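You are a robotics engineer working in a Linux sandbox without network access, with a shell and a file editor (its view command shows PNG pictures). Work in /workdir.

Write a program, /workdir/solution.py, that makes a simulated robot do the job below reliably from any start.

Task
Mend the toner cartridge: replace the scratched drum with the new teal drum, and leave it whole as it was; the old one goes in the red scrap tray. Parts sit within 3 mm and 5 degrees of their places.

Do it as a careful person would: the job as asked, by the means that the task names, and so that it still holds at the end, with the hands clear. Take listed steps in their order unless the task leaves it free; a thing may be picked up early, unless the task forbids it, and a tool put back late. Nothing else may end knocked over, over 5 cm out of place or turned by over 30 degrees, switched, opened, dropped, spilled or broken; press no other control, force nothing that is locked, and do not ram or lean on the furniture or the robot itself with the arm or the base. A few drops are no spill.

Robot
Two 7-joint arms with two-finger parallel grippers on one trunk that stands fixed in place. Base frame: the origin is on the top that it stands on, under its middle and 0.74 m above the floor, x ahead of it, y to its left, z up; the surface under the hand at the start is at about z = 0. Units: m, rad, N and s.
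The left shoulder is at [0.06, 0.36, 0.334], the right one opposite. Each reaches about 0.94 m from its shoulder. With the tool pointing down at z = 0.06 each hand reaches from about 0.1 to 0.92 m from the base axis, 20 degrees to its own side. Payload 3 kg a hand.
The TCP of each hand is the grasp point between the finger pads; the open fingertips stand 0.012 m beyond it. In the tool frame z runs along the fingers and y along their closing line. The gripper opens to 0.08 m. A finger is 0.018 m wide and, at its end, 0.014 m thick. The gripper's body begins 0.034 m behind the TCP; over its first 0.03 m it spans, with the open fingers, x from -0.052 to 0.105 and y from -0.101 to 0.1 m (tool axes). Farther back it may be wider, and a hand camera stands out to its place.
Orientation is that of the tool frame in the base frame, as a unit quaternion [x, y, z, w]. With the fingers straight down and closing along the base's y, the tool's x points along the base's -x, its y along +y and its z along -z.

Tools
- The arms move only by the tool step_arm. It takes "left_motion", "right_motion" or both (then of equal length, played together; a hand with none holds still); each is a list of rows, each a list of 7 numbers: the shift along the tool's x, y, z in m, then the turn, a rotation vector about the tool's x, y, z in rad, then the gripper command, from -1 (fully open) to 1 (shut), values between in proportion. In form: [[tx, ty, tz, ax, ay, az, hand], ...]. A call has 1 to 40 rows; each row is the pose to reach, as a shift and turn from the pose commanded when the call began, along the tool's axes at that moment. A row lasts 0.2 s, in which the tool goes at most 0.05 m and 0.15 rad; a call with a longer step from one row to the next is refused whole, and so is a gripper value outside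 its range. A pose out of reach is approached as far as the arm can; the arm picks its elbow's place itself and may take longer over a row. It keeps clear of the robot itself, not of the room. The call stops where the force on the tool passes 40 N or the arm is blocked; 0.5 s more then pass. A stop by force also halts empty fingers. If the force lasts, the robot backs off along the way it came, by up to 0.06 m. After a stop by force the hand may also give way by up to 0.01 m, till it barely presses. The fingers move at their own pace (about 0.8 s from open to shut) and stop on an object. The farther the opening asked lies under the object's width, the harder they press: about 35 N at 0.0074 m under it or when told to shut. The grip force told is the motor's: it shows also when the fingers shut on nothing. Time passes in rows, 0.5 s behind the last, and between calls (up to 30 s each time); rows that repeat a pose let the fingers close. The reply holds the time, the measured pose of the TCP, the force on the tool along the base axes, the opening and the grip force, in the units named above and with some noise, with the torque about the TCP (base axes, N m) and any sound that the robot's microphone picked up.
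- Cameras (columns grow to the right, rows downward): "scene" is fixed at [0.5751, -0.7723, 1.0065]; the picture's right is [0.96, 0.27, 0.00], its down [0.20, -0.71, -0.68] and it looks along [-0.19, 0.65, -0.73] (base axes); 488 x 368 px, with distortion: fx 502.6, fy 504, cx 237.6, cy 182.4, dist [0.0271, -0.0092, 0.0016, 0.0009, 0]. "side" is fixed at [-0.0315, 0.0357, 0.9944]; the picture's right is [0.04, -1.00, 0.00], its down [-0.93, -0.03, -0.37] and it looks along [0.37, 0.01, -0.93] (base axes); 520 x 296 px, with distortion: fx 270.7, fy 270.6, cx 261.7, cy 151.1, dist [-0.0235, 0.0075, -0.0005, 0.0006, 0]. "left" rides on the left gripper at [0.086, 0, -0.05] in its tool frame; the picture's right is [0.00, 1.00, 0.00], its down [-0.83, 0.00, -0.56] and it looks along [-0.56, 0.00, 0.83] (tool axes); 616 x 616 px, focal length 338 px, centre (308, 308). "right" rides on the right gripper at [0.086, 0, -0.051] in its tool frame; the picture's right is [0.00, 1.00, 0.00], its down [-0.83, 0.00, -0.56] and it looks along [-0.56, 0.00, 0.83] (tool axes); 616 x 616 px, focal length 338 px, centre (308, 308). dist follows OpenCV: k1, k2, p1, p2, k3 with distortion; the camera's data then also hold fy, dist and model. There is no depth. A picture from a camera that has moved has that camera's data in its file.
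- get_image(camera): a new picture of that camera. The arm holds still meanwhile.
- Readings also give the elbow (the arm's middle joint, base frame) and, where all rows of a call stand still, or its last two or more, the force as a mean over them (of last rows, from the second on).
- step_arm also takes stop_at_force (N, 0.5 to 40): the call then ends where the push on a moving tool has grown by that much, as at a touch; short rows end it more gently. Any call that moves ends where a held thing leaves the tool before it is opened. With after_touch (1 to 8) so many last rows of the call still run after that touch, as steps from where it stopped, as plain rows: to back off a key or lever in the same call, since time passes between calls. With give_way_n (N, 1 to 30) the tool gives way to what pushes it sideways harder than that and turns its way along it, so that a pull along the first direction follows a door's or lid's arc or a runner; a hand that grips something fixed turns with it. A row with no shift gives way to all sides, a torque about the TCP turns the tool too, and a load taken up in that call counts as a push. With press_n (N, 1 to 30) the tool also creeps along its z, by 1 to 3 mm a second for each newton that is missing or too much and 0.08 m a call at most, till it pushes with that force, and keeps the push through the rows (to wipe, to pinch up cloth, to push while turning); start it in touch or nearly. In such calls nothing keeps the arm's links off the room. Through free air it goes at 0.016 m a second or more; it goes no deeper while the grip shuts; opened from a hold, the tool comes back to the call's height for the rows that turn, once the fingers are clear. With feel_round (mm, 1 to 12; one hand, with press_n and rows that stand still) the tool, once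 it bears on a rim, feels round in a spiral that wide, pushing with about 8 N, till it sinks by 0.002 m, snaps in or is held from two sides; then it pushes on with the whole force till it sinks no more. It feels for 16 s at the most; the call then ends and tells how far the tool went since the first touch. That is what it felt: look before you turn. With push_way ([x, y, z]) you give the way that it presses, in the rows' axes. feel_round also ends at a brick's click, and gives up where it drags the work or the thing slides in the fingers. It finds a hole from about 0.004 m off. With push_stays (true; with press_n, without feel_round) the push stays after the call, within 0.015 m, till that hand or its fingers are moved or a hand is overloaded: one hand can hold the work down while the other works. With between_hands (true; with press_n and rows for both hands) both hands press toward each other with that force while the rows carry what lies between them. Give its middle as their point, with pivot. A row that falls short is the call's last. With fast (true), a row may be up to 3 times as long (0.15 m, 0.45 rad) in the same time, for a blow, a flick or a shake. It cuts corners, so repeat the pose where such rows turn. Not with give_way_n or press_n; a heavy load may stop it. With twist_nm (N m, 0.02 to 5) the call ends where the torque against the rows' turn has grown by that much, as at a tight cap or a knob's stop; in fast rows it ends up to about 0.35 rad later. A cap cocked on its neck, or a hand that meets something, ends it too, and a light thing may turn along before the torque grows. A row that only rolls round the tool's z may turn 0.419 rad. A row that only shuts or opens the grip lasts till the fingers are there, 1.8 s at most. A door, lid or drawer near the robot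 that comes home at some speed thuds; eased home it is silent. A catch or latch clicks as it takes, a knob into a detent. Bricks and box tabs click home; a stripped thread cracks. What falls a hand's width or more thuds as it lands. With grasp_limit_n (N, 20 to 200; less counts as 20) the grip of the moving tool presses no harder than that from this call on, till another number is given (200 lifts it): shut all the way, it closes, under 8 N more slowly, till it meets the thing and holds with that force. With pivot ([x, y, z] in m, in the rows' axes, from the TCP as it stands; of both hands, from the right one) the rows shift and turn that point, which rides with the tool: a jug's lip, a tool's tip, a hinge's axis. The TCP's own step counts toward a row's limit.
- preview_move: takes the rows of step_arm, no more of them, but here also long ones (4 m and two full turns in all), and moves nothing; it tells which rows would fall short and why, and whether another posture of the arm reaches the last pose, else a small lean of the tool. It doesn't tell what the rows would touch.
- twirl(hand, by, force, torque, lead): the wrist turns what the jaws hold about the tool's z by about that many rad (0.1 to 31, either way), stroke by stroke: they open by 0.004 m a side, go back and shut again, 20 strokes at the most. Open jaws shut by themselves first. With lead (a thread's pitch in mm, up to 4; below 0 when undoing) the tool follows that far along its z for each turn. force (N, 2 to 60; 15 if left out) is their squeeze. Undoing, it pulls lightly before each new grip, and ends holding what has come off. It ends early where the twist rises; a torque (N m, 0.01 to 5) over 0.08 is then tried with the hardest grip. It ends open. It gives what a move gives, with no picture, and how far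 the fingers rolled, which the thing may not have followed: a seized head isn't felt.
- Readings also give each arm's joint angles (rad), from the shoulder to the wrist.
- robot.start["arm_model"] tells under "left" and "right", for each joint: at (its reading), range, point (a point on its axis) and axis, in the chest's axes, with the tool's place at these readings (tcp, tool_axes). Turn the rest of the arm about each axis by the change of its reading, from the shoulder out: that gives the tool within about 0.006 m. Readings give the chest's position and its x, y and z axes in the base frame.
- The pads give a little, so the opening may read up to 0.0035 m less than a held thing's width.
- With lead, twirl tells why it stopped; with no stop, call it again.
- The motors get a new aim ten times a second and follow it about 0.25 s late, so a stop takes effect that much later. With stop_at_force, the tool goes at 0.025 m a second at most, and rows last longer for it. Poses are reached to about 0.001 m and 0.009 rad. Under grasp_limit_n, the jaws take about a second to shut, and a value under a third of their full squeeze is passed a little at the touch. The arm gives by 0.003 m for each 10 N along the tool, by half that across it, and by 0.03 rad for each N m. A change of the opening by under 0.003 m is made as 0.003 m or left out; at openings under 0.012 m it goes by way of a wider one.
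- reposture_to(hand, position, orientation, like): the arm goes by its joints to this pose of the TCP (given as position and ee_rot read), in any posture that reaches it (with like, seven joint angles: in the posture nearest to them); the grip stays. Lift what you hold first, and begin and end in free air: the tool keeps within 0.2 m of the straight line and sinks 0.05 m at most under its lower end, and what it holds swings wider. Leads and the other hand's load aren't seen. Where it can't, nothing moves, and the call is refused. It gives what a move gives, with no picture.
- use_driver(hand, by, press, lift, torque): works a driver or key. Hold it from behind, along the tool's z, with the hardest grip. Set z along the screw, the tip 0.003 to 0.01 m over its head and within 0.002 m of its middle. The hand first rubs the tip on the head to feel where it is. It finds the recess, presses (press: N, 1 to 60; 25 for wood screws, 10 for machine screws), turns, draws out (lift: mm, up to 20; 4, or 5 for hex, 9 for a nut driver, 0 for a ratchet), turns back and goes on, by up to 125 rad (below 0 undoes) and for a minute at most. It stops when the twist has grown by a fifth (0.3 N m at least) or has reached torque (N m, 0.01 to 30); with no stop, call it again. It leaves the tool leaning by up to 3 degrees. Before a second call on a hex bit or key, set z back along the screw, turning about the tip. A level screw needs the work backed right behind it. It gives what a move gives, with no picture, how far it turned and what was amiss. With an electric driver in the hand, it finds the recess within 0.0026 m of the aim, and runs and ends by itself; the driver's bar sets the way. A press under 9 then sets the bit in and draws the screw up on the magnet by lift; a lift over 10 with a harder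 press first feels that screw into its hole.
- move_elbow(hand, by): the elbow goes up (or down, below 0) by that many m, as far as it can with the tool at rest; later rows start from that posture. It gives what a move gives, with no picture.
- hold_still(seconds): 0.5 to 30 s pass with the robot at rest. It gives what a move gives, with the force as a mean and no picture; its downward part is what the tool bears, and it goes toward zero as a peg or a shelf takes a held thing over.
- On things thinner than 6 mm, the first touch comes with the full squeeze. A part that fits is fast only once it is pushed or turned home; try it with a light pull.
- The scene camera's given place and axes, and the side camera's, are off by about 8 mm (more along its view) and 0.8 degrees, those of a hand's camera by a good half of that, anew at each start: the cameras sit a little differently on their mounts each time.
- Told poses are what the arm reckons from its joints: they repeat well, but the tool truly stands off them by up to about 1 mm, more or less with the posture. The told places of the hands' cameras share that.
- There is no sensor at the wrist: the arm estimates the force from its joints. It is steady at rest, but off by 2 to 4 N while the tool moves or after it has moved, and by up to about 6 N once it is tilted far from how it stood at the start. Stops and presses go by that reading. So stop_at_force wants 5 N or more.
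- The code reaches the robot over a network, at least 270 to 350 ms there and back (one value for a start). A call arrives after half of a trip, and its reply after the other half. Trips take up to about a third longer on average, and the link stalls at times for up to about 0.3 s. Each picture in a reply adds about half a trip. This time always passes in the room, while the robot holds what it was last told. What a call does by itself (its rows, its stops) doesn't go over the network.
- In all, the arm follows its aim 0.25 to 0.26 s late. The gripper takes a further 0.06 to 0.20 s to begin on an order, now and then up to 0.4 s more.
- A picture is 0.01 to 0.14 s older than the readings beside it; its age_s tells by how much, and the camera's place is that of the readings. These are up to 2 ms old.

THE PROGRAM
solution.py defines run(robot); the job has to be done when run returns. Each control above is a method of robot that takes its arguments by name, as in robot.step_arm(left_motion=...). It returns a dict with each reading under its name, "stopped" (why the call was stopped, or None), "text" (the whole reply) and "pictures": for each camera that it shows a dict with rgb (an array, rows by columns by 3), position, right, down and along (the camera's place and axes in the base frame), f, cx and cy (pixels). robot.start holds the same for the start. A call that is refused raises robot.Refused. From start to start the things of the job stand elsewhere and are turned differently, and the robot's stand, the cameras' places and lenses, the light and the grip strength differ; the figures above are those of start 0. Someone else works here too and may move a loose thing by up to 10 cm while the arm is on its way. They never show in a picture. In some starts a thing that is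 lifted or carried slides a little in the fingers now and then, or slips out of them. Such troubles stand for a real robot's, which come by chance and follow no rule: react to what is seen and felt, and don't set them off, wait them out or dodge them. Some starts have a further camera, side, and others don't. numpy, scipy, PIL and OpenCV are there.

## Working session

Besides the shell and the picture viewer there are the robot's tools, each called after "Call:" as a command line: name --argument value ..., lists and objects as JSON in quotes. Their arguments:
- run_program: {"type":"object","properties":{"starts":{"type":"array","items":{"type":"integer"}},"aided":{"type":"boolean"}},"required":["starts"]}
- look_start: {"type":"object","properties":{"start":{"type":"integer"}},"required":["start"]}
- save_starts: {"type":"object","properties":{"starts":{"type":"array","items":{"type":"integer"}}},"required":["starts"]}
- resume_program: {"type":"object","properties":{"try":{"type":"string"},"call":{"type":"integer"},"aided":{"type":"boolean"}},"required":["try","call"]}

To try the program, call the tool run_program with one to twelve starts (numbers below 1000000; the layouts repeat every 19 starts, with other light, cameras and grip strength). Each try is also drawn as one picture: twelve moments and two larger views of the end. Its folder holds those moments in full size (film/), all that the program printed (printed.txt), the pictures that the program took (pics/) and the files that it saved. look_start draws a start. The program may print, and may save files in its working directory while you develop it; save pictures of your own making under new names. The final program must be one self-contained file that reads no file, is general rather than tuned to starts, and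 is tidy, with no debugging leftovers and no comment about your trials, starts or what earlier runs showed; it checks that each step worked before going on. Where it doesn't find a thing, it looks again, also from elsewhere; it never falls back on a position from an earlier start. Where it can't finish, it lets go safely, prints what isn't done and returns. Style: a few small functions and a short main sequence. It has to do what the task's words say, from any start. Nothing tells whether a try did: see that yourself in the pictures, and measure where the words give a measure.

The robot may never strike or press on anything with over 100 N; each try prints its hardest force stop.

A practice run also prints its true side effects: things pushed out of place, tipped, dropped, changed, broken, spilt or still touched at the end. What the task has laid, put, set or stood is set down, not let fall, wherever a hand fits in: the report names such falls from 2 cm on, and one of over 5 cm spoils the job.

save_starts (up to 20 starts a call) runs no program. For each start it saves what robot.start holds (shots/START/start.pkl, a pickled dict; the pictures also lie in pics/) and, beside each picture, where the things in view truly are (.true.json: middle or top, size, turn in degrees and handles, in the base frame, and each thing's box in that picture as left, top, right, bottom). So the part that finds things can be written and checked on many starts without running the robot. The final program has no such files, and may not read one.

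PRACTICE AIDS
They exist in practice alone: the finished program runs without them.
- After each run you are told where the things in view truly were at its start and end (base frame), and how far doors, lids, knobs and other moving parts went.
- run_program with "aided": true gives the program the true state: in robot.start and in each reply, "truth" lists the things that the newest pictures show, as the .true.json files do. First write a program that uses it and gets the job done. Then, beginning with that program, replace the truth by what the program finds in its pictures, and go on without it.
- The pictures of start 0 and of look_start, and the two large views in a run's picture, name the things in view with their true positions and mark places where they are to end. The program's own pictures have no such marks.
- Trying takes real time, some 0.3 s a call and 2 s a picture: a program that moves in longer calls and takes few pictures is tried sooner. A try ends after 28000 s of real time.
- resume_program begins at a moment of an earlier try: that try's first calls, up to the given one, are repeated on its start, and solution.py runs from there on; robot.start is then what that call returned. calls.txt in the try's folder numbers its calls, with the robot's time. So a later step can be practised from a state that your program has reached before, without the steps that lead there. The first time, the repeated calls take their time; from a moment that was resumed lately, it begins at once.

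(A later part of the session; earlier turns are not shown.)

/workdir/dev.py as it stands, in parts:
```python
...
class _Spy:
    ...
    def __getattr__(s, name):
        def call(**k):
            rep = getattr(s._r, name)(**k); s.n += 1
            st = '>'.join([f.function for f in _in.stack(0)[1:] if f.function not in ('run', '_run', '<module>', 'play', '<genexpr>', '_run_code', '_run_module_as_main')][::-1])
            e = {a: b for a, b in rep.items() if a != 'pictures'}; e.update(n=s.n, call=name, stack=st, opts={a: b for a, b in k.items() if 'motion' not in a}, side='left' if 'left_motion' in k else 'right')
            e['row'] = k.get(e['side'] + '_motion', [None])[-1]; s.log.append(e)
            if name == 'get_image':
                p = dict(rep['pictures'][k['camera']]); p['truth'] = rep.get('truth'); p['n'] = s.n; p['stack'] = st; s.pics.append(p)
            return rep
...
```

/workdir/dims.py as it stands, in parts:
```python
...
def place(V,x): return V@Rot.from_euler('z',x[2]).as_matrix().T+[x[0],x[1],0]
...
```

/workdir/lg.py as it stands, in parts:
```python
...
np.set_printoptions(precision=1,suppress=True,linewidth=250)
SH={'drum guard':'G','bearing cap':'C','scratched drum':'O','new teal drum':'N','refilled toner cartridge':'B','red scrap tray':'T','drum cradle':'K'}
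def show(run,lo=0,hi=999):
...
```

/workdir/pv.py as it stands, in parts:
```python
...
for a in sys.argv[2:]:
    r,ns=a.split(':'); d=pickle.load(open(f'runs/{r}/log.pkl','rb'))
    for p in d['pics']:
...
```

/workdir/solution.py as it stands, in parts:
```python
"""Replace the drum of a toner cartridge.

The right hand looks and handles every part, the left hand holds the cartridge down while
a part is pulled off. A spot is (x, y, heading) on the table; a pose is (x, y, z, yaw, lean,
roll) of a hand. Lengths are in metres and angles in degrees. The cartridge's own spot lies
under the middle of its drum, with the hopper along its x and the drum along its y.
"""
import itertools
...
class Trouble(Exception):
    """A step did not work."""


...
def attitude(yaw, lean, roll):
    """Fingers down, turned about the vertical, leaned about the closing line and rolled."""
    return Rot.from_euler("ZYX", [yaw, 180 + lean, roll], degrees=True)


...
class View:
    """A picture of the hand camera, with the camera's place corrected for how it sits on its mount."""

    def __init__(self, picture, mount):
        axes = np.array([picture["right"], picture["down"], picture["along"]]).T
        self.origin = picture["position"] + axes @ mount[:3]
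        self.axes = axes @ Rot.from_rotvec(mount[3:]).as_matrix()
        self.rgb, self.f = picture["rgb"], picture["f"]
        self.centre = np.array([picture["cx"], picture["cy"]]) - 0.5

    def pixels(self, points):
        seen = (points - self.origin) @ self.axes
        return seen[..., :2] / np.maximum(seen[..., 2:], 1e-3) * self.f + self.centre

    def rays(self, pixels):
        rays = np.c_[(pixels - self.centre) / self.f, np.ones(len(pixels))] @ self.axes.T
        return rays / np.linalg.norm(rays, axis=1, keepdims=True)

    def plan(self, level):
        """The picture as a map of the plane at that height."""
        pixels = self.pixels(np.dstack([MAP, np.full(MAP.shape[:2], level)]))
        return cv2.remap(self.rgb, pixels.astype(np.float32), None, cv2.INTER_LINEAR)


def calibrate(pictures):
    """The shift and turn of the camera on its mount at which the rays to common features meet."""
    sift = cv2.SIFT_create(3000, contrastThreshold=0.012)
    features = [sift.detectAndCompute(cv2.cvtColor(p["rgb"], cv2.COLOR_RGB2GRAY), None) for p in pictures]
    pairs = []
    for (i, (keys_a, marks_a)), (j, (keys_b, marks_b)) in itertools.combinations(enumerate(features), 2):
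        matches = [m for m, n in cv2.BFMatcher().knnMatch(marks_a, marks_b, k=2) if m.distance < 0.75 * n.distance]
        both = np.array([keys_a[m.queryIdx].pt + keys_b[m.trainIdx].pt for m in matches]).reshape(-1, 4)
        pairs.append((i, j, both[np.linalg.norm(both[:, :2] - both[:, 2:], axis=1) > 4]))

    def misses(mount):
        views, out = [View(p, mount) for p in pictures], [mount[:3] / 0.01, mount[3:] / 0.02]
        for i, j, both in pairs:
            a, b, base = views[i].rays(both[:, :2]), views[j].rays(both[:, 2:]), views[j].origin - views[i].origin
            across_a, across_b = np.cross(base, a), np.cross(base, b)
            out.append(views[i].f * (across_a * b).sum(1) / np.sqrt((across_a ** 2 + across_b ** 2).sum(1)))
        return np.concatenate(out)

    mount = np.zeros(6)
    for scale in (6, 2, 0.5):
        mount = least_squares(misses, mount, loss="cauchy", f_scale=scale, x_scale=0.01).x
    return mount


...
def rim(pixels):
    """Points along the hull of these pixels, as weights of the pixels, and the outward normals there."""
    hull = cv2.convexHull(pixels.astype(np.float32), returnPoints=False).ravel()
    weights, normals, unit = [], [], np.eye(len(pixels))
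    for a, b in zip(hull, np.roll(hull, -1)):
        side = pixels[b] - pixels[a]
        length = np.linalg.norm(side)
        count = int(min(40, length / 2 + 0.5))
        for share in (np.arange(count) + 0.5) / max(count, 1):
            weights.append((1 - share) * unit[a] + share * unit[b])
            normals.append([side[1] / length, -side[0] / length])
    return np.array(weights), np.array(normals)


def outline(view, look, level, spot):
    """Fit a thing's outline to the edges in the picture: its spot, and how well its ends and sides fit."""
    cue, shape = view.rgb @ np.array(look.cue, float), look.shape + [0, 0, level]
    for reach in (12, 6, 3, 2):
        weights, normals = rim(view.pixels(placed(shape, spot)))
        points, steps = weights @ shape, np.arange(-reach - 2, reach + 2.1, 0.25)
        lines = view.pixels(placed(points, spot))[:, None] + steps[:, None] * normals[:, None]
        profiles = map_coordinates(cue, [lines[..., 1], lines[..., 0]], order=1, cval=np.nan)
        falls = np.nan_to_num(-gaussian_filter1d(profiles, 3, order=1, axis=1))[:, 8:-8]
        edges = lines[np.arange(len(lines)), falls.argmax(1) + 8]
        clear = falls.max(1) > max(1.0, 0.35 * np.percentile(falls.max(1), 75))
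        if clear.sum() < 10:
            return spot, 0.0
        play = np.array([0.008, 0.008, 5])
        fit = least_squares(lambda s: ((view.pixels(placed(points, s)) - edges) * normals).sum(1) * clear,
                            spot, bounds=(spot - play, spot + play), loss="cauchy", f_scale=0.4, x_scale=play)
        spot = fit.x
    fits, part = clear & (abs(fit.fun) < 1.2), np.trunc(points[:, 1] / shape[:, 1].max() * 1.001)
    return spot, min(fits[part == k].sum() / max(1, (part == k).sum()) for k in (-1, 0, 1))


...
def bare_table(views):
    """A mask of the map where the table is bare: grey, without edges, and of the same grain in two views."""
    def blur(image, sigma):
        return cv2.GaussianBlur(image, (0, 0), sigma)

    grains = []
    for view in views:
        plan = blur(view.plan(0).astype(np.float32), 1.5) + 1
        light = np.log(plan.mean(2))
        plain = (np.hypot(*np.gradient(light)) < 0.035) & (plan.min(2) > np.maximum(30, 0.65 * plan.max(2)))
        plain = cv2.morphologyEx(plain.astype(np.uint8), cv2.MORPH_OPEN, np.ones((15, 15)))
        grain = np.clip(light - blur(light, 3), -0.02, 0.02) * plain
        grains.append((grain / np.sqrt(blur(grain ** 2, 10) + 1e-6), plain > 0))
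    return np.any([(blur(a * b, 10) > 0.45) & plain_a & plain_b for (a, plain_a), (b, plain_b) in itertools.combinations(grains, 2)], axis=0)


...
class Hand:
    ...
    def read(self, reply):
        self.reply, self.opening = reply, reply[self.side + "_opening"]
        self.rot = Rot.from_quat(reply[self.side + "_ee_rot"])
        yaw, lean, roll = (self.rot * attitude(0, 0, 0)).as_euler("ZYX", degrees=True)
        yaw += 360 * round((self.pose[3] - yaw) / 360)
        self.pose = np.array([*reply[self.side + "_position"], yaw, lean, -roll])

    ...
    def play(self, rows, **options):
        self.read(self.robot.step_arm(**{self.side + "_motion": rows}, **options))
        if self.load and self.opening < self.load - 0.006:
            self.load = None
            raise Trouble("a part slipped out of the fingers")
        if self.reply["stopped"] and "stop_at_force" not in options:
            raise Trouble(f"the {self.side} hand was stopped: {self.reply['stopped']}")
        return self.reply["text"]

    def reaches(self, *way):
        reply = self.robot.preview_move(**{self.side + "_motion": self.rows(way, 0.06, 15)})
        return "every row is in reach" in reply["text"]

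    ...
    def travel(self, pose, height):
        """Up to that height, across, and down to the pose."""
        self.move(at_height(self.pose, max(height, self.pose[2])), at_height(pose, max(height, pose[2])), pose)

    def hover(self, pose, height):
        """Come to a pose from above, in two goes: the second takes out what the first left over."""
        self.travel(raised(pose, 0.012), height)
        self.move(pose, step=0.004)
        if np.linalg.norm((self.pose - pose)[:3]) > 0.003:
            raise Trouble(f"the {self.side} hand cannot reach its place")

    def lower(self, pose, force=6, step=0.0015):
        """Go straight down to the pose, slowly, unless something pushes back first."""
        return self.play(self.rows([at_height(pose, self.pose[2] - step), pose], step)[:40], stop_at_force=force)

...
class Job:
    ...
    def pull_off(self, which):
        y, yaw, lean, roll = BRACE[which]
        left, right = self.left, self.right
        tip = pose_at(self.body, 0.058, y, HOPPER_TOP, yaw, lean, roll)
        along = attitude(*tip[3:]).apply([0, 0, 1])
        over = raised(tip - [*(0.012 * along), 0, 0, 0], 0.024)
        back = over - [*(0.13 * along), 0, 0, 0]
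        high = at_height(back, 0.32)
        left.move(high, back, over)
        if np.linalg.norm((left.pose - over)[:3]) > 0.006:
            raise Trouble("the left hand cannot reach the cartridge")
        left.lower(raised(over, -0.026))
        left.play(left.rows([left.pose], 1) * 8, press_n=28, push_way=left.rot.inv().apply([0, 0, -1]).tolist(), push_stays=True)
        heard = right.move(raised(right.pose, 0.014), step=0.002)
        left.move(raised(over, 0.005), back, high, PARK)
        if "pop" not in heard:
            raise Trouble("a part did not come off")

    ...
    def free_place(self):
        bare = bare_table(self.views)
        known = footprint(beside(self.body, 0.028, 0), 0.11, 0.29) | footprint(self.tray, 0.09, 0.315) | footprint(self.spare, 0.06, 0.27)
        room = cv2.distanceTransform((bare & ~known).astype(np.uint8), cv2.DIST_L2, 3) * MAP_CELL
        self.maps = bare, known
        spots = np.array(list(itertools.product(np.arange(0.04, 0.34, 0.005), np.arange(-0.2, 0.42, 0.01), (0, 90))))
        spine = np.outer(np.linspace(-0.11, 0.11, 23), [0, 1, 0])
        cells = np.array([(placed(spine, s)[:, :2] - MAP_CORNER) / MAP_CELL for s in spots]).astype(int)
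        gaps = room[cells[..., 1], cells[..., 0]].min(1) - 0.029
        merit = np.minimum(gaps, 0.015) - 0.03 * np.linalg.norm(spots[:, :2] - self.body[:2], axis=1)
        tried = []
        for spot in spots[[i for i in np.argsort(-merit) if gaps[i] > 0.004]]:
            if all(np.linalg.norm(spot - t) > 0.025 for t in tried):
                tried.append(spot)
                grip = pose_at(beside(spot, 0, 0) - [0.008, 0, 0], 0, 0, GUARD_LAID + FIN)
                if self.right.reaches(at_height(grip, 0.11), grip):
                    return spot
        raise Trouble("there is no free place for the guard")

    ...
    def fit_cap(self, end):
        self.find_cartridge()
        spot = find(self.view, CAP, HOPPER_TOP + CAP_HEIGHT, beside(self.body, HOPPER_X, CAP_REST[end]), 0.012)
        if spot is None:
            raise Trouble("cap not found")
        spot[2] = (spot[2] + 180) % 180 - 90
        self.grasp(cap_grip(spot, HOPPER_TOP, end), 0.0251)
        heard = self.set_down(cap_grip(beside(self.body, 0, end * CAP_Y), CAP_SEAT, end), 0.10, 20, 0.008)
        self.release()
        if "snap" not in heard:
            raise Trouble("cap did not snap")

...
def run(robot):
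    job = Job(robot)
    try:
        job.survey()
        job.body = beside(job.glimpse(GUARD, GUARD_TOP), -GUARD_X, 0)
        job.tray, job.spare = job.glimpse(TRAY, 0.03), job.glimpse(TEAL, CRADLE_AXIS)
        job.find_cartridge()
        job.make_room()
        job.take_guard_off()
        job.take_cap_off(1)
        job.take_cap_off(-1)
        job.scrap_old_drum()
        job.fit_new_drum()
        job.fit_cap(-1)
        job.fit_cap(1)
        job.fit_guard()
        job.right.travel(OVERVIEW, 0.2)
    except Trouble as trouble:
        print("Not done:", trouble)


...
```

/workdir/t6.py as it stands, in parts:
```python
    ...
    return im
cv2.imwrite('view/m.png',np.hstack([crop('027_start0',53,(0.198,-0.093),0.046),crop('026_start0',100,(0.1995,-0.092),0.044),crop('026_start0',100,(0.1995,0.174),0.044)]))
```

View /workdir/view/m.png

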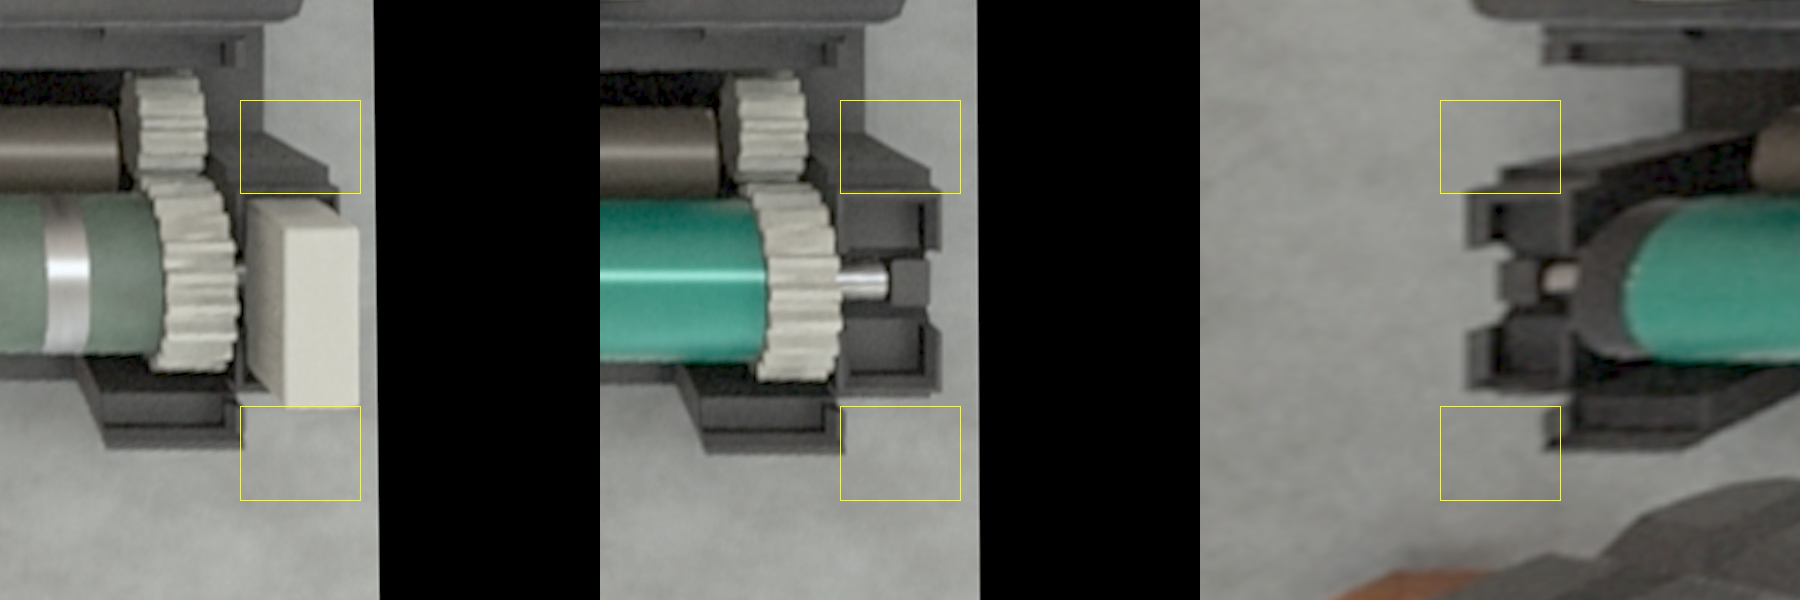

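```bash
cd /workdir && cp main.py main_v1.py && cat > main.py <<'EOF'
"""Replace the drum of a toner cartridge.

The right hand looks and handles every part; the left hand holds the cartridge down while a
part is pulled off. A spot is (x, y, z, heading) of a thing, a pose is (x, y, z, yaw, lean, roll)
of a hand, in metres and degrees. The cartridge's spot is on the table under the middle of its
drum, with the hopper along its x and the drum along its y.
"""
import itertools
from collections import namedtuple

import cv2
import numpy as np
from scipy.ndimage import gaussian_filter1d, map_coordinates
from scipy.optimize import least_squares
from scipy.spatial.transform import Rotation as Rot


class Trouble(Exception):
    """A step did not work."""


# ---------------------------------------------------------------- geometry

def attitude(yaw, lean, roll):
    """Fingers down, turned about the vertical, leaned about the closing line and rolled."""
    return Rot.from_euler("ZYX", [yaw, 180 + lean, roll], degrees=True)


def placed(points, spot):
    """Points that are given from a spot, in the base frame."""
    return Rot.from_euler("z", spot[3], degrees=True).apply(points) + spot[:3]


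def seen_from(spot, point):
    return Rot.from_euler("z", -spot[3], degrees=True).apply(point[:3] - spot[:3])


def beside(spot, offset):
    return np.array([*placed(offset, spot), spot[3]])


def pose_at(spot, offset, yaw=90, lean=0, roll=0):
    return np.array([*placed(offset, spot), spot[3] + yaw, lean, roll])


def at_height(place, z):
    return np.array([*place[:2], z, *place[3:]])


def raised(place, by):
    return at_height(place, place[2] + by)


def apart(a, b):
    return np.linalg.norm(a[:2] - b[:2])


def box(width, length, height):
    return np.array(list(itertools.product((-width / 2, width / 2), (-length / 2, length / 2), (-height, 0))))


def tube(radius, length):
    turns = np.radians(np.arange(0, 360, 15))
    return np.array([[radius * np.cos(a), y, radius * np.sin(a)] for a in turns for y in (-length / 2, length / 2)])


# ---------------------------------------------------------------- the things

# shape: its corners, from its spot; colour: ranges of hue, saturation and value; cue: weights of red,
# green and blue by which it stands out; grip: its width between the pads, the opening for coming and
# going, and the height of the TCP over its spot.
Thing = namedtuple("Thing", "name shape colour cue grip")
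GUARD = Thing("guard", box(0.0577, 0.2444, 0.0105), ((10, 32), (150, 255), (50, 255)), (1, 0, -1), (0.0133, 0.035, 0.0185))
NEW_DRUM = Thing("new drum", tube(0.0113, 0.2256), ((140, 195), (105, 255), (35, 255)), (-1, 1, 0), (0.0225, 0.031, 0.0065))
OLD_DRUM = NEW_DRUM._replace(name="old drum", colour=((70, 160), (30, 105), (35, 200)))
CAP = Thing("cap", box(0.026, 0.011, 0.018), ((-60, 300), (0, 110), (130, 255)), (1, 1, 1), (0.0251, 0.032, 0.001))
LABEL = Thing("cartridge", box(0.0246, 0.0845, 0), ((-60, 300), (0, 90), (140, 255)), (1, 1, 1), None)
TRAY = Thing("scrap tray", box(0.084, 0.31, 0.03), ((-20, 17), (75, 200), (30, 200)), (1, -1, 0), None)

# Places on the cartridge. The caps are at its ends +1 and -1, and wait on the hopper.
LABEL_PLACE = np.array([0.0612, 0, 0.0498])
GUARD_PLACE, DRUM_PLACE = (0.009, 0, 0.0535), (0, 0, 0.034)
CAP_PLACE = {1: (0, 0.133, 0.055), -1: (0, -0.133, 0.055)}
CAP_REST = {1: (0.0612, -0.062, 0.068), -1: (0.0612, -0.089, 0.068)}
CAP_GRIP_OUT = 0.003
LAID_GUARD, TRAY_RIM, TRAY_DRUM = 0.0115, 0.03, (-0.005, 0, -0.013)

# Where along the hopper the left hand presses, with its yaw, lean and roll, clear of the right arm.
BRACE_GUARD = (0.110, 36, 45, -17)
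BRACE_CAP = {1: (-0.03, -25, 50, 20), -1: (0.035, -10, 42, 8)}
PARK = np.array([0.5, 0.4, 0.45, 0, 0, 0])
OVERVIEW = np.array([0.28, 0.08, 0.30, 90, 25, 0])
SURVEY = np.array([(0.36, 0.05, 0.28, 0, 15, 0), OVERVIEW, (0.26, 0.05, 0.28, 180, 10, 0),
                   (0.28, 0.0, 0.17, 90, -5, 0), (0.2, 0.08, 0.14, 90, 15, 0), (0.3, 0.25, 0.25, 90, 10, 0)])
OWN_FEET = ((0.06, 0.36, 0.085), (0.06, -0.36, 0.085), (0, 0, 0.06))
OPEN_X = 0.28


# ---------------------------------------------------------------- seeing

MAP_CORNER, MAP_CELL = np.array([-0.1, -0.35]), 0.001
MAP = MAP_CORNER + MAP_CELL * np.mgrid[:700, :950].T


class View:
    """A picture of the hand camera, with the camera's place corrected for how it sits on its mount."""

    def __init__(self, picture, mount):
        axes = np.array([picture["right"], picture["down"], picture["along"]]).T
        self.origin = picture["position"] + axes @ mount[:3]
        self.axes = axes @ Rot.from_rotvec(mount[3:]).as_matrix()
        self.rgb, self.f = picture["rgb"], picture["f"]
        self.centre = np.array([picture["cx"], picture["cy"]]) - 0.5

    def pixels(self, points):
        seen = (points - self.origin) @ self.axes
        return seen[..., :2] / np.maximum(seen[..., 2:], 1e-3) * self.f + self.centre

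    def rays(self, pixels):
        rays = np.c_[(pixels - self.centre) / self.f, np.ones(len(pixels))] @ self.axes.T
        return rays / np.linalg.norm(rays, axis=1, keepdims=True)

    def plan(self, level):
        """The picture as a map of the plane at that height."""
        pixels = self.pixels(np.dstack([MAP, np.full(MAP.shape[:2], level)]))
        return cv2.remap(self.rgb, pixels.astype(np.float32), None, cv2.INTER_LINEAR)


def calibrate(pictures):
    """The shift and turn of the camera on its mount at which the rays to common features meet."""
    sift = cv2.SIFT_create(3000, contrastThreshold=0.012)
    features = [sift.detectAndCompute(cv2.cvtColor(p["rgb"], cv2.COLOR_RGB2GRAY), None) for p in pictures]
    pairs = []
    for (i, (keys_a, marks_a)), (j, (keys_b, marks_b)) in itertools.combinations(enumerate(features), 2):
        matches = [m for m, n in cv2.BFMatcher().knnMatch(marks_a, marks_b, k=2) if m.distance < 0.75 * n.distance]
        both = np.array([keys_a[m.queryIdx].pt + keys_b[m.trainIdx].pt for m in matches]).reshape(-1, 4)
        pairs.append((i, j, both[np.linalg.norm(both[:, :2] - both[:, 2:], axis=1) > 4]))

    def misses(mount):
        views, out = [View(p, mount) for p in pictures], [mount[:3] / 0.01, mount[3:] / 0.02]
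        for i, j, both in pairs:
            a, b, base = views[i].rays(both[:, :2]), views[j].rays(both[:, 2:]), views[j].origin - views[i].origin
            across_a, across_b = np.cross(base, a), np.cross(base, b)
            out.append(views[i].f * (across_a * b).sum(1) / np.sqrt((across_a ** 2 + across_b ** 2).sum(1)))
        return np.concatenate(out)

    mount = np.zeros(6)
    for scale in (6, 2, 0.5):
        mount = least_squares(misses, mount, loss="cauchy", f_scale=scale, x_scale=0.01).x
    return mount


def patches(view, thing, level):
    """Rough spots of the patches that have a thing's colour and size, the best first."""
    hsv = cv2.cvtColor(view.plan(level), cv2.COLOR_RGB2HSV_FULL).astype(float)
    hsv[..., 0] = (hsv[..., 0] * 360 / 256 + 60) % 360 - 60
    mask = cv2.inRange(hsv, *np.array(thing.colour, float).T.copy())
    mask = cv2.morphologyEx(cv2.morphologyEx(mask, cv2.MORPH_CLOSE, np.ones((3, 3))), cv2.MORPH_OPEN, np.ones((3, 3)))
    size, found = np.ptp(thing.shape, axis=0)[:2], []
    for contour in cv2.findContours(mask, cv2.RETR_EXTERNAL, cv2.CHAIN_APPROX_SIMPLE)[0]:
        middle, sides, angle = cv2.minAreaRect(contour)
        if (sides[0] > sides[1]) != (size[0] > size[1]):
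            sides, angle = sides[::-1], angle + 90
        misfit = np.max(abs(np.array(sides) * MAP_CELL - size) / (0.008 + 0.12 * size))
        if misfit < 1:
            found.append((misfit, [*(MAP_CORNER + MAP_CELL * np.array(middle)), level, (angle + 90) % 180 - 90]))
    return [np.array(spot) for _, spot in sorted(found)]


def rim(pixels):
    """Points along the hull of these pixels, as weights of the pixels, and the outward normals there."""
    hull = cv2.convexHull(pixels.astype(np.float32), returnPoints=False).ravel()
    weights, normals, unit = [], [], np.eye(len(pixels))
    for a, b in zip(hull, np.roll(hull, -1)):
        side = pixels[b] - pixels[a]
        length = np.linalg.norm(side)
        count = int(min(40, length / 2 + 0.5))
        for share in (np.arange(count) + 0.5) / max(count, 1):
            weights.append((1 - share) * unit[a] + share * unit[b])
            normals.append([side[1] / length, -side[0] / length])
    return np.array(weights), np.array(normals)


def outline(view, thing, spot, any_height=False):
    """Fit a thing's outline to the edges in the picture: its spot, and how well its ends and sides fit."""
    cue = view.rgb @ np.array(thing.cue, float)
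    play = np.array([0.008, 0.008, 0.01 if any_height else 1e-6, 5])
    for reach in (14, 8, 4, 2):
        weights, normals = rim(view.pixels(placed(thing.shape, spot)))
        points, steps = weights @ thing.shape, np.arange(-reach - 2, reach + 2.1, 0.25)
        lines = view.pixels(placed(points, spot))[:, None] + steps[:, None] * normals[:, None]
        profiles = map_coordinates(cue, [lines[..., 1], lines[..., 0]], order=1, cval=np.nan)
        falls = np.nan_to_num(-gaussian_filter1d(profiles, 3, order=1, axis=1))[:, 8:-8]
        edges = lines[np.arange(len(lines)), falls.argmax(1) + 8]
        clear = falls.max(1) > max(0.5, 0.3 * np.percentile(falls.max(1), 75))
        fit = least_squares(lambda s: ((view.pixels(placed(points, s)) - edges) * normals).sum(1) * clear,
                            spot, bounds=(spot - play, spot + play), loss="cauchy", f_scale=reach / 5, x_scale=play)
        spot = fit.x
    fits, part = clear & (abs(fit.fun) < 1.2), np.trunc(points[:, 1] / thing.shape[:, 1].max() * 1.001)
    return spot, min(fits[part == k].sum() / max(1, (part == k).sum()) for k in (-1, 0, 1))


def find(view, thing, near, within=0.12):
    """The exact spot of the thing that this view shows nearest to a rough one, or None."""
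    for spot in sorted(patches(view, thing, near[2]), key=lambda s: apart(s, near)):
        if apart(spot, near) < within:
            spot[3] += 180 * round((near[3] - spot[3]) / 180)
            spot, fit = outline(view, thing, spot, thing is NEW_DRUM)
            if fit > 0.45 or thing is TRAY:
                return spot
    return None


def bare_table(views):
    """A mask of the map where the table is bare: grey, without edges, and of the same grain in two views."""
    def blur(image, sigma):
        return cv2.GaussianBlur(image, (0, 0), sigma)

    grains = []
    for view in views:
        plan = blur(view.plan(0).astype(np.float32), 1.5) + 1
        light = np.log(plan.mean(2))
        plain = (np.hypot(*np.gradient(light)) < 0.035) & (plan.min(2) > np.maximum(30, 0.65 * plan.max(2)))
        plain = cv2.morphologyEx(plain.astype(np.uint8), cv2.MORPH_OPEN, np.ones((15, 15)))
        grain = np.clip(light - blur(light, 3), -0.02, 0.02) * plain
        grains.append((grain / np.sqrt(blur(grain ** 2, 10) + 1e-6), plain > 0))
    return np.any([(blur(a * b, 10) > 0.45) & plain_a & plain_b
                   for (a, plain_a), (b, plain_b) in itertools.combinations(grains, 2)], axis=0)


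def free_spots(views, taken, near):
    """Spots with room for the guard on the bare table, outside the taken (spot, width, length), the best first."""
    free = bare_table(views).astype(np.uint8)
    for spot, width, length in taken:
        corners = (placed(box(width, length, 0), spot)[:, :2] - MAP_CORNER) / MAP_CELL
        cv2.fillConvexPoly(free, cv2.convexHull(corners.astype(np.int32)), 0)
    for x, y, radius in OWN_FEET:
        free[np.linalg.norm(MAP - [x, y], axis=2) < radius] = 0
    room = cv2.distanceTransform(free, cv2.DIST_L2, 3) * MAP_CELL
    spots = np.array(list(itertools.product(np.arange(0.04, 0.34, 0.005), np.arange(-0.2, 0.42, 0.01), [LAID_GUARD], (0, 90))))
    spine = np.outer(np.linspace(-0.11, 0.11, 23), [0, 1, 0])
    cells = np.array([(placed(spine, spot)[:, :2] - MAP_CORNER) / MAP_CELL for spot in spots]).astype(int)
    gaps = room[cells[..., 1], cells[..., 0]].min(1) - 0.031
    merit = np.minimum(gaps, 0.015) - 0.03 * np.linalg.norm(spots[:, :2] - near[:2], axis=1)
    best = []
    for spot in spots[[i for i in np.argsort(-merit) if gaps[i] > 0.003]]:
        if all(apart(spot, other) > 0.025 for other in best):
            best.append(spot)
    return best


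# ---------------------------------------------------------------- moving

class Hand:
    def __init__(self, robot, side):
        self.robot, self.side, self.pose = robot, side, np.zeros(6)
        self.width, self.load = 0.08, None
        self.read(robot.start)

    def read(self, reply):
        self.opening = reply[self.side + "_opening"]
        self.rot = Rot.from_quat(reply[self.side + "_ee_rot"])
        yaw, lean, roll = (self.rot * attitude(0, 0, 0)).as_euler("ZYX", degrees=True)
        yaw += 360 * round((self.pose[3] - yaw) / 360)
        self.pose = np.array([*reply[self.side + "_position"], yaw, lean, -roll])

    def rows(self, way, step, turn=7):
        rows, last, back = [], self.pose, self.rot.inv()
        for pose in way:
            count = int(max(np.linalg.norm((pose - last)[:3]) / step, np.linalg.norm((pose - last)[3:]) / turn)) + 1
            for p in np.linspace(last, pose, count + 1)[1:]:
                rows.append([*back.apply((p - self.pose)[:3]), *(back * attitude(*p[3:])).as_rotvec(), 1 - self.width / 0.04])
            last = pose
        return np.array(rows).tolist()

    def play(self, rows, **options):
        reply = self.robot.step_arm(**{self.side + "_motion": rows}, **options)
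        self.read(reply)
        if self.load and self.opening < self.load.grip[0] - 0.006:
            name, self.load = self.load.name, None
            raise Trouble(f"the {name} slipped out of the fingers")
        if reply["stopped"] and "stop_at_force" not in options:
            raise Trouble(f"the {self.side} hand {reply['stopped']}")
        return reply["text"]

    def reaches(self, pose):
        rows = self.rows([at_height(pose, 0.12), pose], 0.04, 15)
        return "every row is in reach" in self.robot.preview_move(**{self.side + "_motion": rows})["text"]

    def move(self, *way, step=0.04):
        rows = self.rows(way, step)
        if len(rows) <= 40:
            return self.play(rows)
        parts = way if len(way) > 1 else ((self.pose + way[0]) / 2, way[0])
        return "".join(self.move(pose, step=step) for pose in parts)

    def travel(self, pose, height, via=()):
        """Up to that height, across, and down to the pose."""
        height = max(height, pose[2])
        self.move(at_height(self.pose, max(height, self.pose[2])), *(at_height(p, height) for p in (*via, pose)), pose)

    def hover(self, pose, height, via=()):
        """Come to a pose from above, in two goes: the second takes out what the first left over."""
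        self.travel(raised(pose, 0.012), height, via)
        self.move(pose, step=0.004)
        if np.linalg.norm((self.pose - pose)[:3]) > 0.003:
            raise Trouble(f"the {self.side} hand cannot reach its place")

    def lower(self, pose, force=6, step=0.0015):
        """Go straight down to the pose, slowly, unless something pushes back first."""
        return self.play(self.rows([at_height(pose, self.pose[2] - step), pose], step)[:40], stop_at_force=force)

    def jaws(self, width):
        self.width, self.load = width, None
        return self.play(self.rows([self.pose], 1) * 4)


def grip_pose(thing, spot, along=0.0):
    return pose_at(spot, (0, along, thing.grip[2]))


# ---------------------------------------------------------------- the job

class Job:
    def __init__(self, robot):
        self.robot, self.left, self.right = robot, Hand(robot, "left"), Hand(robot, "right")

    def picture(self):
        return self.robot.get_image(camera="right")["pictures"]["right"]

    def survey(self):
        for hand in (self.left, self.right):
            hand.move(at_height(hand.pose, 0.4))
        self.left.width = 0
        self.left.move(PARK)
        pictures = []
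        for pose in SURVEY:
            self.right.travel(pose, self.right.pose[2])
            pictures.append(self.picture())
        self.mount = calibrate(pictures)
        self.views = [View(p, self.mount) for p in pictures]
        self.body = beside(self.glimpse(GUARD, GUARD_PLACE[2]), np.negative(GUARD_PLACE))
        self.tray, self.spare = self.glimpse(TRAY, TRAY_RIM), self.glimpse(NEW_DRUM, 0.02)
        self.find_cartridge()
        self.home = self.body

    def glimpse(self, thing, level):
        for view in self.views:
            for spot in patches(view, thing, level):
                return spot
        raise Trouble(f"the {thing.name} is not to be seen")

    def look_at(self, spot, height=0.125):
        self.right.width = 0.08
        pose = pose_at(spot, (0, 0, height), lean=10)
        pose[0] = np.clip(pose[0], 0.16, 0.36)
        self.right.travel(pose, 0.13, self.turns(pose))
        self.view = View(self.picture(), self.mount)
        return self.view

    def turns(self, pose):
        """Way points for a wide turn of the right hand, made where nothing tall stands."""
        now = self.right.pose
        if abs(pose[3] - now[3]) < 30:
            return []
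        return [np.array([OPEN_X, self.body[1], 0, yaw, 0, 0]) for yaw in (now[3], pose[3])]

    def locate(self, thing, near):
        """The exact spot of a thing, seen from right above it."""
        for height in (0.125, 0.125, 0.17, 0.21):
            spot = find(self.look_at(near, height + 0.07 * (thing is TRAY)), thing, near)
            if spot is not None:
                if apart(spot, near) < 0.02:
                    return spot
                near = spot
        raise Trouble(f"the {thing.name} is not to be found")

    def find_cartridge(self):
        self.body = beside(self.locate(LABEL, beside(self.body, LABEL_PLACE)), -LABEL_PLACE)

    def grasp(self, thing, spot, along=0.0):
        hand, pose = self.right, grip_pose(thing, spot, along)
        hand.width = thing.grip[1]
        hand.hover(raised(pose, 0.022), 0.11, self.turns(pose))
        hand.lower(pose, 12, 0.003)
        hand.jaws(0)
        if abs(hand.opening - thing.grip[0]) > 0.003:
            raise Trouble(f"the fingers missed the {thing.name}")
        hand.load, self.along = thing, seen_from(spot, hand.pose)[1]

    def release(self):
        self.right.jaws(self.right.load.grip[1])
        self.right.move(raised(self.right.pose, 0.04), step=0.015)

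    def set_down(self, spot, height, force=6):
        hand = self.right
        pose = grip_pose(hand.load, spot, self.along)
        hand.hover(raised(pose, 0.018), height, self.turns(pose))
        return hand.lower(raised(pose, -0.0004 * force - 0.002), force)

    def snap_in(self, spot, height):
        for x, y in ((0, 0), (0, 1.5), (0, -1.5), (0, 3), (0, -3), (2, 0), (-2, 0)):
            if "snap" in self.set_down(beside(spot, (x / 1000, y / 1000, 0)), height, 22):
                return
        raise Trouble(f"the {self.right.load.name} does not snap in")

    def pull_off(self, brace):
        left, right = self.left, self.right
        tip = pose_at(self.body, (0.058, brace[0], LABEL_PLACE[2]), *brace[1:])
        along = np.array([*attitude(*tip[3:]).apply([0, 0, 1]), 0, 0, 0])
        over = raised(tip - 0.012 * along, 0.024)
        back = over - 0.13 * along
        left.move(at_height(back, 0.32), back, over)
        if np.linalg.norm((left.pose - over)[:3]) > 0.006:
            raise Trouble("the left hand cannot reach the cartridge")
        heard = left.lower(raised(over, -0.026))
        heard += left.play(left.rows([left.pose], 1) * 8, press_n=28, push_stays=True, push_way=left.rot.inv().apply([0, 0, -1]).tolist())
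        heard += right.move(raised(right.pose, 0.014), step=0.002)
        left.move(raised(over, 0.005), back, at_height(back, 0.32), PARK)
        if "pop" not in heard:
            raise Trouble(f"the {right.load.name} did not come off")

    def slide(self, to):
        self.right.move(at_height(grip_pose(GUARD, beside(to, GUARD_PLACE), self.along), self.right.pose[2]), step=0.004)
        self.body = to

    def make_room(self):
        for shift in (0, -0.015, -0.03, -0.04, -0.05, -0.06):
            body = beside(self.body, (-0.003, shift + 0.004, 0))
            if all(self.right.reaches(grip_pose(CAP, beside(body, CAP_PLACE[end]), end * CAP_GRIP_OUT)) for end in (1, -1)):
                break
        if shift:
            self.grasp(GUARD, beside(self.body, GUARD_PLACE))
            self.slide(beside(self.body, (0, shift, 0)))
            self.release()
            self.find_cartridge()

    def take_guard_off(self):
        taken = [(beside(self.body, (0.028, 0, 0)), 0.11, 0.29), (self.tray, 0.09, 0.315), (self.spare, 0.06, 0.27)]
        spots = (s for s in free_spots(self.views, taken, self.body) if self.right.reaches(grip_pose(GUARD, s - [0.008, 0, 0, 0])))
        self.laid = next(spots, None)
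        if self.laid is None:
            raise Trouble("there is no free place for the guard")
        self.grasp(GUARD, beside(self.body, GUARD_PLACE))
        self.pull_off(BRACE_GUARD)
        self.set_down(self.laid, 0.10)
        self.release()

    def take_cap_off(self, end):
        self.find_cartridge()
        self.grasp(CAP, beside(self.body, CAP_PLACE[end]), end * CAP_GRIP_OUT)
        self.pull_off(BRACE_CAP[end])
        self.set_down(beside(self.body, CAP_REST[end]), 0.09)
        self.release()

    def grasp_drum(self, drum, spot):
        for along in (0, 0.015, 0.03, 0.045, 0.06, -0.06):
            if self.right.reaches(grip_pose(drum, spot - [0.003, 0.003, 0, 0], along)):
                self.grasp(drum, spot, along)
                return self.right.move(raised(self.right.pose, 0.025), step=0.005)
        raise Trouble(f"the {drum.name} is out of reach")

    def scrap_old_drum(self):
        self.tray = self.locate(TRAY, self.tray)
        self.find_cartridge()
        self.grasp_drum(OLD_DRUM, beside(self.body, DRUM_PLACE))
        self.set_down(beside(self.tray, TRAY_DRUM), 0.105)
        self.release()

    def fit_new_drum(self):
        self.find_cartridge()
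        self.spare = self.locate(NEW_DRUM, self.spare)
        self.grasp_drum(NEW_DRUM, self.spare)
        self.set_down(beside(self.body, DRUM_PLACE), 0.105)
        self.release()

    def fit_cap(self, end):
        self.find_cartridge()
        spot = find(self.view, CAP, beside(self.body, CAP_REST[end]), 0.012)
        if spot is None:
            raise Trouble("cap not found")
        self.grasp(CAP, spot, end * CAP_GRIP_OUT)
        self.snap_in(beside(self.body, CAP_PLACE[end]), 0.09)
        self.release()

    def fit_guard(self):
        self.find_cartridge()
        self.laid = self.locate(GUARD, self.laid)
        self.grasp(GUARD, self.laid)
        self.snap_in(beside(self.body, GUARD_PLACE), 0.10)
        if apart(self.home, self.body) > 0.01:
            self.slide(self.home)
        self.release()


def run(robot):
    job = Job(robot)
    try:
        job.survey()
        job.make_room()
        job.take_guard_off()
        job.take_cap_off(1)
        job.take_cap_off(-1)
        job.scrap_old_drum()
        job.fit_new_drum()
        job.fit_cap(-1)
        job.fit_cap(1)
        job.fit_guard()
        job.right.travel(OVERVIEW, 0.2)
    except Trouble as trouble:
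        print("Not done:", trouble)
EOF
cat > t7.py <<'EOF'
exec(open('main.py').read())
import pickle,sys
np.set_printoptions(precision=1,suppress=True,linewidth=200)
for r in ('026_start0','027_start10','027_start13'):
  d=pickle.load(open(f'runs/{r}/log.pkl','rb'))
  for p in d['pics'][-4:]:
    v=View(p,d['mount']); T=[t for t in p['truth'] if t['name']=='new teal drum']
    if T:
        t=np.array([*T[0]['centre'],T[0]['yaw']+90])
        for b in patches(v,NEW_DRUM,0.02): s,f=outline(v,NEW_DRUM,b,True); print(r,p['n'],t*[1000,1000,1000,1],(s-t)*[1000,1000,1000,1],round(f,2))
EOF
python3 t7.py; cat main.py dev.py > solution.py
```

```text
026_start0 83 [338.  96.  26.   6.] [0.1 0.6 0.3 0.2] 1.0
026_start0 85 [338.  96.  26.   6.] [0.  0.4 1.  0.2] 0.98
026_start0 87 [338.  96.  26.   6.] [0.1 0.3 0.9 0.2] 0.92
026_start0 100 [199.  41.  34.   0.] [ 3.1 -7.1  7.4 -0. ] 0.0
027_start10 82 [335. 100.  26.  -6.] [ 0.4  0.6 -0.7 -0.1] 0.99
027_start10 95 [335. 100.  26.  -6.] [ 0.3  0.6 -0.7 -0.1] 1.0
027_start10 97 [335. 100.  26.  -6.] [ 0.8  0.5 -0.3 -0.1] 0.99
027_start10 110 [200.  99.  34.   0.] [ 2.6 -4.6  4.2  0.3] 0.0
027_start13 83 [117.   3.  13.  -6.] [0.3 0.7 0.8 0. ] 0.47
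027_start13 85 [117.   3.  13.  -6.] [-0.   0.5  0.3  0.4] 1.0
027_start13 87 [117.   3.  13.  -6.] [-0.1  0.8  0.4  0.3] 0.96
027_start13 89 [117.   3.  13.  -6.] [0.3 0.8 0.3 0.4] 0.99
```

Call:
run_program --starts '[0,1,10,13]' --aided true

```text
start 0: the program ran to its end; ended at 61 s after 29 calls; force stops 0; side effects: tc body is still touched; picture: runs/028_start0/film.png
truly, at the start (base frame, m): new teal drum middle [0.338, 0.096, 0.026], turned -84.0 degrees; bearing cap middle [0.198, 0.173, 0.046], turned -90.0 degrees; bearing cap middle [0.198, -0.093, 0.046], turned -90.0 degrees; drum guard middle [0.207, 0.04, 0.057], turned -90.0 degrees; scratched drum middle [0.198, 0.04, 0.034], turned -90.0 degrees; tray top [0.438, 0.04, 0.004], turned -90.0 degrees; cartridge leaflet middle [0.611, 0.096, 0.133], turned -92.0 degrees; key chart middle [0.529, -0.41, 0.133], turned -90.0 degrees; red scrap tray middle [0.438, 0.04, 0.015], turned -90.0 degrees; drum cradle middle [0.338, 0.096, 0.012], turned -84.0 degrees; six key cap middle [0.334, -0.208, 0.014], turned -90.0 degrees; lock key cap middle [0.334, -0.25, 0.014], turned -90.0 degrees
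truly, at the end (base frame, m): new teal drum middle [0.338, 0.096, 0.026], turned -84.0 degrees; bearing cap middle [0.199, 0.173, 0.046], turned -90.0 degrees; bearing cap middle [0.199, -0.093, 0.046], turned -90.0 degrees; drum guard middle [0.207, 0.04, 0.058], turned -90.0 degrees; scratched drum middle [0.198, 0.04, 0.034], turned -90.0 degrees; tray top [0.438, 0.04, 0.004], turned -90.0 degrees; refilled toner cartridge middle [0.227, 0.04, 0.025], turned -90.0 degrees; drum cradle middle [0.338, 0.096, 0.012], turned -84.0 degrees; red scrap tray middle [0.438, 0.04, 0.015], turned -90.0 degrees; back key cap middle [0.25, -0.208, 0.014], turned -90.0 degrees; zero key cap middle [0.292, -0.2, 0.014], turned -90.0 degrees; six key cap middle [0.334, -0.208, 0.014], turned -90.0 degrees; eight key cap middle [0.25, -0.25, 0.014], turned -90.0 degrees; minus key cap middle [0.292, -0.25, 0.014], turned -90.0 degrees; key drying rack middle [0.296, -0.25, 0.007], turned -90.0 degrees; lock key cap middle [0.334, -0.25, 0.014], turned -90.0 degrees
Not done: the left hand stopped in row 1 (right hand): the held thing left the tool; the commanded pose is now the measured one

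start 1: the program ran to its end; ended at 93 s after 47 calls; force stops 0; side effects: tc body was pushed out of place; picture: runs/028_start1/film.png
truly, at the start (base frame, m): new teal drum middle [0.242, 0.133, 0.026], turned -96.0 degrees; bearing cap middle [0.098, 0.223, 0.046], turned -90.0 degrees; bearing cap middle [0.098, -0.043, 0.046], turned -90.0 degrees; drum guard middle [0.107, 0.09, 0.057], turned -90.0 degrees; scratched drum middle [0.098, 0.09, 0.034], turned -90.0 degrees; tray top [0.338, 0.09, 0.004], turned -90.0 degrees; cartridge leaflet middle [0.511, 0.126, 0.133], turned -87.0 degrees; red scrap tray middle [0.338, 0.09, 0.015], turned -90.0 degrees
truly, at the end (base frame, m): new teal drum middle [0.242, 0.133, 0.026], turned -96.0 degrees; bearing cap middle [0.098, 0.165, 0.046], turned -90.0 degrees; bearing cap middle [0.098, -0.101, 0.046], turned -90.0 degrees; drum guard middle [0.289, 0.41, 0.015], turned 0.0 degrees; scratched drum middle [0.098, 0.032, 0.034], turned -90.0 degrees; tray top [0.338, 0.09, 0.004], turned -90.0 degrees; drum cradle middle [0.242, 0.133, 0.012], turned -96.0 degrees; red scrap tray middle [0.338, 0.09, 0.015], turned -90.0 degrees; cartridge leaflet middle [0.511, 0.126, 0.133], turned -87.0 degrees; refilled toner cartridge middle [0.126, 0.032, 0.025], turned -90.0 degrees
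Not done: the guard slipped out of the fingers

start 10: the program ran to its end; ended at 229 s after 114 calls; force stops 0; side effects: none; picture: runs/028_start10/film.png
truly, at the start (base frame, m): new teal drum middle [0.335, 0.1, 0.026], turned -96.0 degrees; bearing cap middle [0.198, 0.273, 0.046], turned -90.0 degrees; bearing cap middle [0.198, 0.007, 0.046], turned -90.0 degrees; drum guard middle [0.207, 0.14, 0.057], turned -90.0 degrees; scratched drum middle [0.198, 0.14, 0.034], turned -90.0 degrees; tray top [0.438, 0.14, 0.004], turned -90.0 degrees; cartridge leaflet middle [0.624, 0.143, 0.133], turned -89.0 degrees; red scrap tray middle [0.438, 0.14, 0.015], turned -90.0 degrees; key chart middle [0.529, -0.31, 0.133], turned -90.0 degrees; six key cap middle [0.334, -0.108, 0.014], turned -90.0 degrees; lock key cap middle [0.334, -0.15, 0.014], turned -90.0 degrees; drum cradle middle [0.335, 0.1, 0.012], turned -96.0 degrees; zero key cap middle [0.292, -0.1, 0.014], turned -90.0 degrees; point key cap middle [0.334, -0.192, 0.014], turned -90.0 degrees; minus key cap middle [0.292, -0.15, 0.014], turned -90.0 degrees; key drying rack middle [0.296, -0.15, 0.007], turned -90.0 degrees
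truly, at the end (base frame, m): new teal drum middle [0.198, 0.101, 0.034], turned -90.0 degrees; bearing cap middle [0.262, 0.039, 0.059], turned -90.0 degrees; bearing cap middle [0.259, 0.011, 0.059], turned -91.0 degrees; drum guard middle [0.105, 0.101, 0.015], turned -90.0 degrees; scratched drum middle [0.434, 0.141, 0.017], turned -90.0 degrees; tray top [0.438, 0.14, 0.004], turned -90.0 degrees; refilled toner cartridge middle [0.227, 0.1, 0.025], turned -90.0 degrees; drum cradle middle [0.335, 0.1, 0.012], turned -96.0 degrees; red scrap tray middle [0.438, 0.14, 0.015], turned -90.0 degrees; zero key cap middle [0.292, -0.1, 0.014], turned -90.0 degrees; back key cap middle [0.25, -0.108, 0.014], turned -90.0 degrees; six key cap middle [0.334, -0.108, 0.014], turned -90.0 degrees; eight key cap middle [0.25, -0.15, 0.014], turned -90.0 degrees; minus key cap middle [0.292, -0.15, 0.014], turned -90.0 degrees; key drying rack middle [0.296, -0.15, 0.007], turned -90.0 degrees; lock key cap middle [0.334, -0.15, 0.014], turned -90.0 degrees
Not done: cap not found

start 13: the program ran to its end; ended at 283 s after 131 calls; force stops 0; side effects: none; picture: runs/028_start13/film.png
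truly, at the start (base frame, m): new teal drum middle [0.117, 0.003, 0.013], turned -96.0 degrees; bearing cap middle [0.198, 0.173, 0.046], turned -90.0 degrees; bearing cap middle [0.198, -0.093, 0.046], turned -90.0 degrees; drum guard middle [0.207, 0.04, 0.057], turned -90.0 degrees; tray top [0.438, 0.04, 0.004], turned -90.0 degrees; key chart middle [0.529, -0.41, 0.133], turned -90.0 degrees; cartridge leaflet middle [0.601, 0.091, 0.133], turned -92.0 degrees; six key cap middle [0.334, -0.208, 0.014], turned -90.0 degrees; lock key cap middle [0.334, -0.25, 0.014], turned -90.0 degrees; red scrap tray middle [0.438, 0.04, 0.015], turned -90.0 degrees; point key cap middle [0.334, -0.292, 0.014], turned -90.0 degrees; zero key cap middle [0.292, -0.2, 0.014], turned -90.0 degrees; minus key cap middle [0.292, -0.25, 0.014], turned -90.0 degrees; key drying rack middle [0.296, -0.25, 0.007], turned -90.0 degrees; two key cap middle [0.292, -0.292, 0.014], turned -90.0 degrees; drum cradle middle [0.338, 0.04, 0.012], turned -90.0 degrees
truly, at the end (base frame, m): new teal drum middle [0.203, 0.041, 0.034], turned -91.0 degrees; bearing cap middle [0.205, 0.173, 0.046], turned -90.0 degrees; bearing cap middle [0.2, -0.093, 0.046], turned -91.0 degrees; drum guard middle [0.26, 0.259, 0.015], turned 0.0 degrees; scratched drum middle [0.434, 0.041, 0.017], turned -91.0 degrees; tray top [0.438, 0.04, 0.004], turned -90.0 degrees; refilled toner cartridge middle [0.231, 0.04, 0.025], turned -91.0 degrees; drum cradle middle [0.338, 0.04, 0.012], turned -90.0 degrees; red scrap tray middle [0.438, 0.04, 0.015], turned -90.0 degrees; cartridge leaflet middle [0.601, 0.091, 0.133], turned -92.0 degrees
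Not done: the guard is not to be found
```

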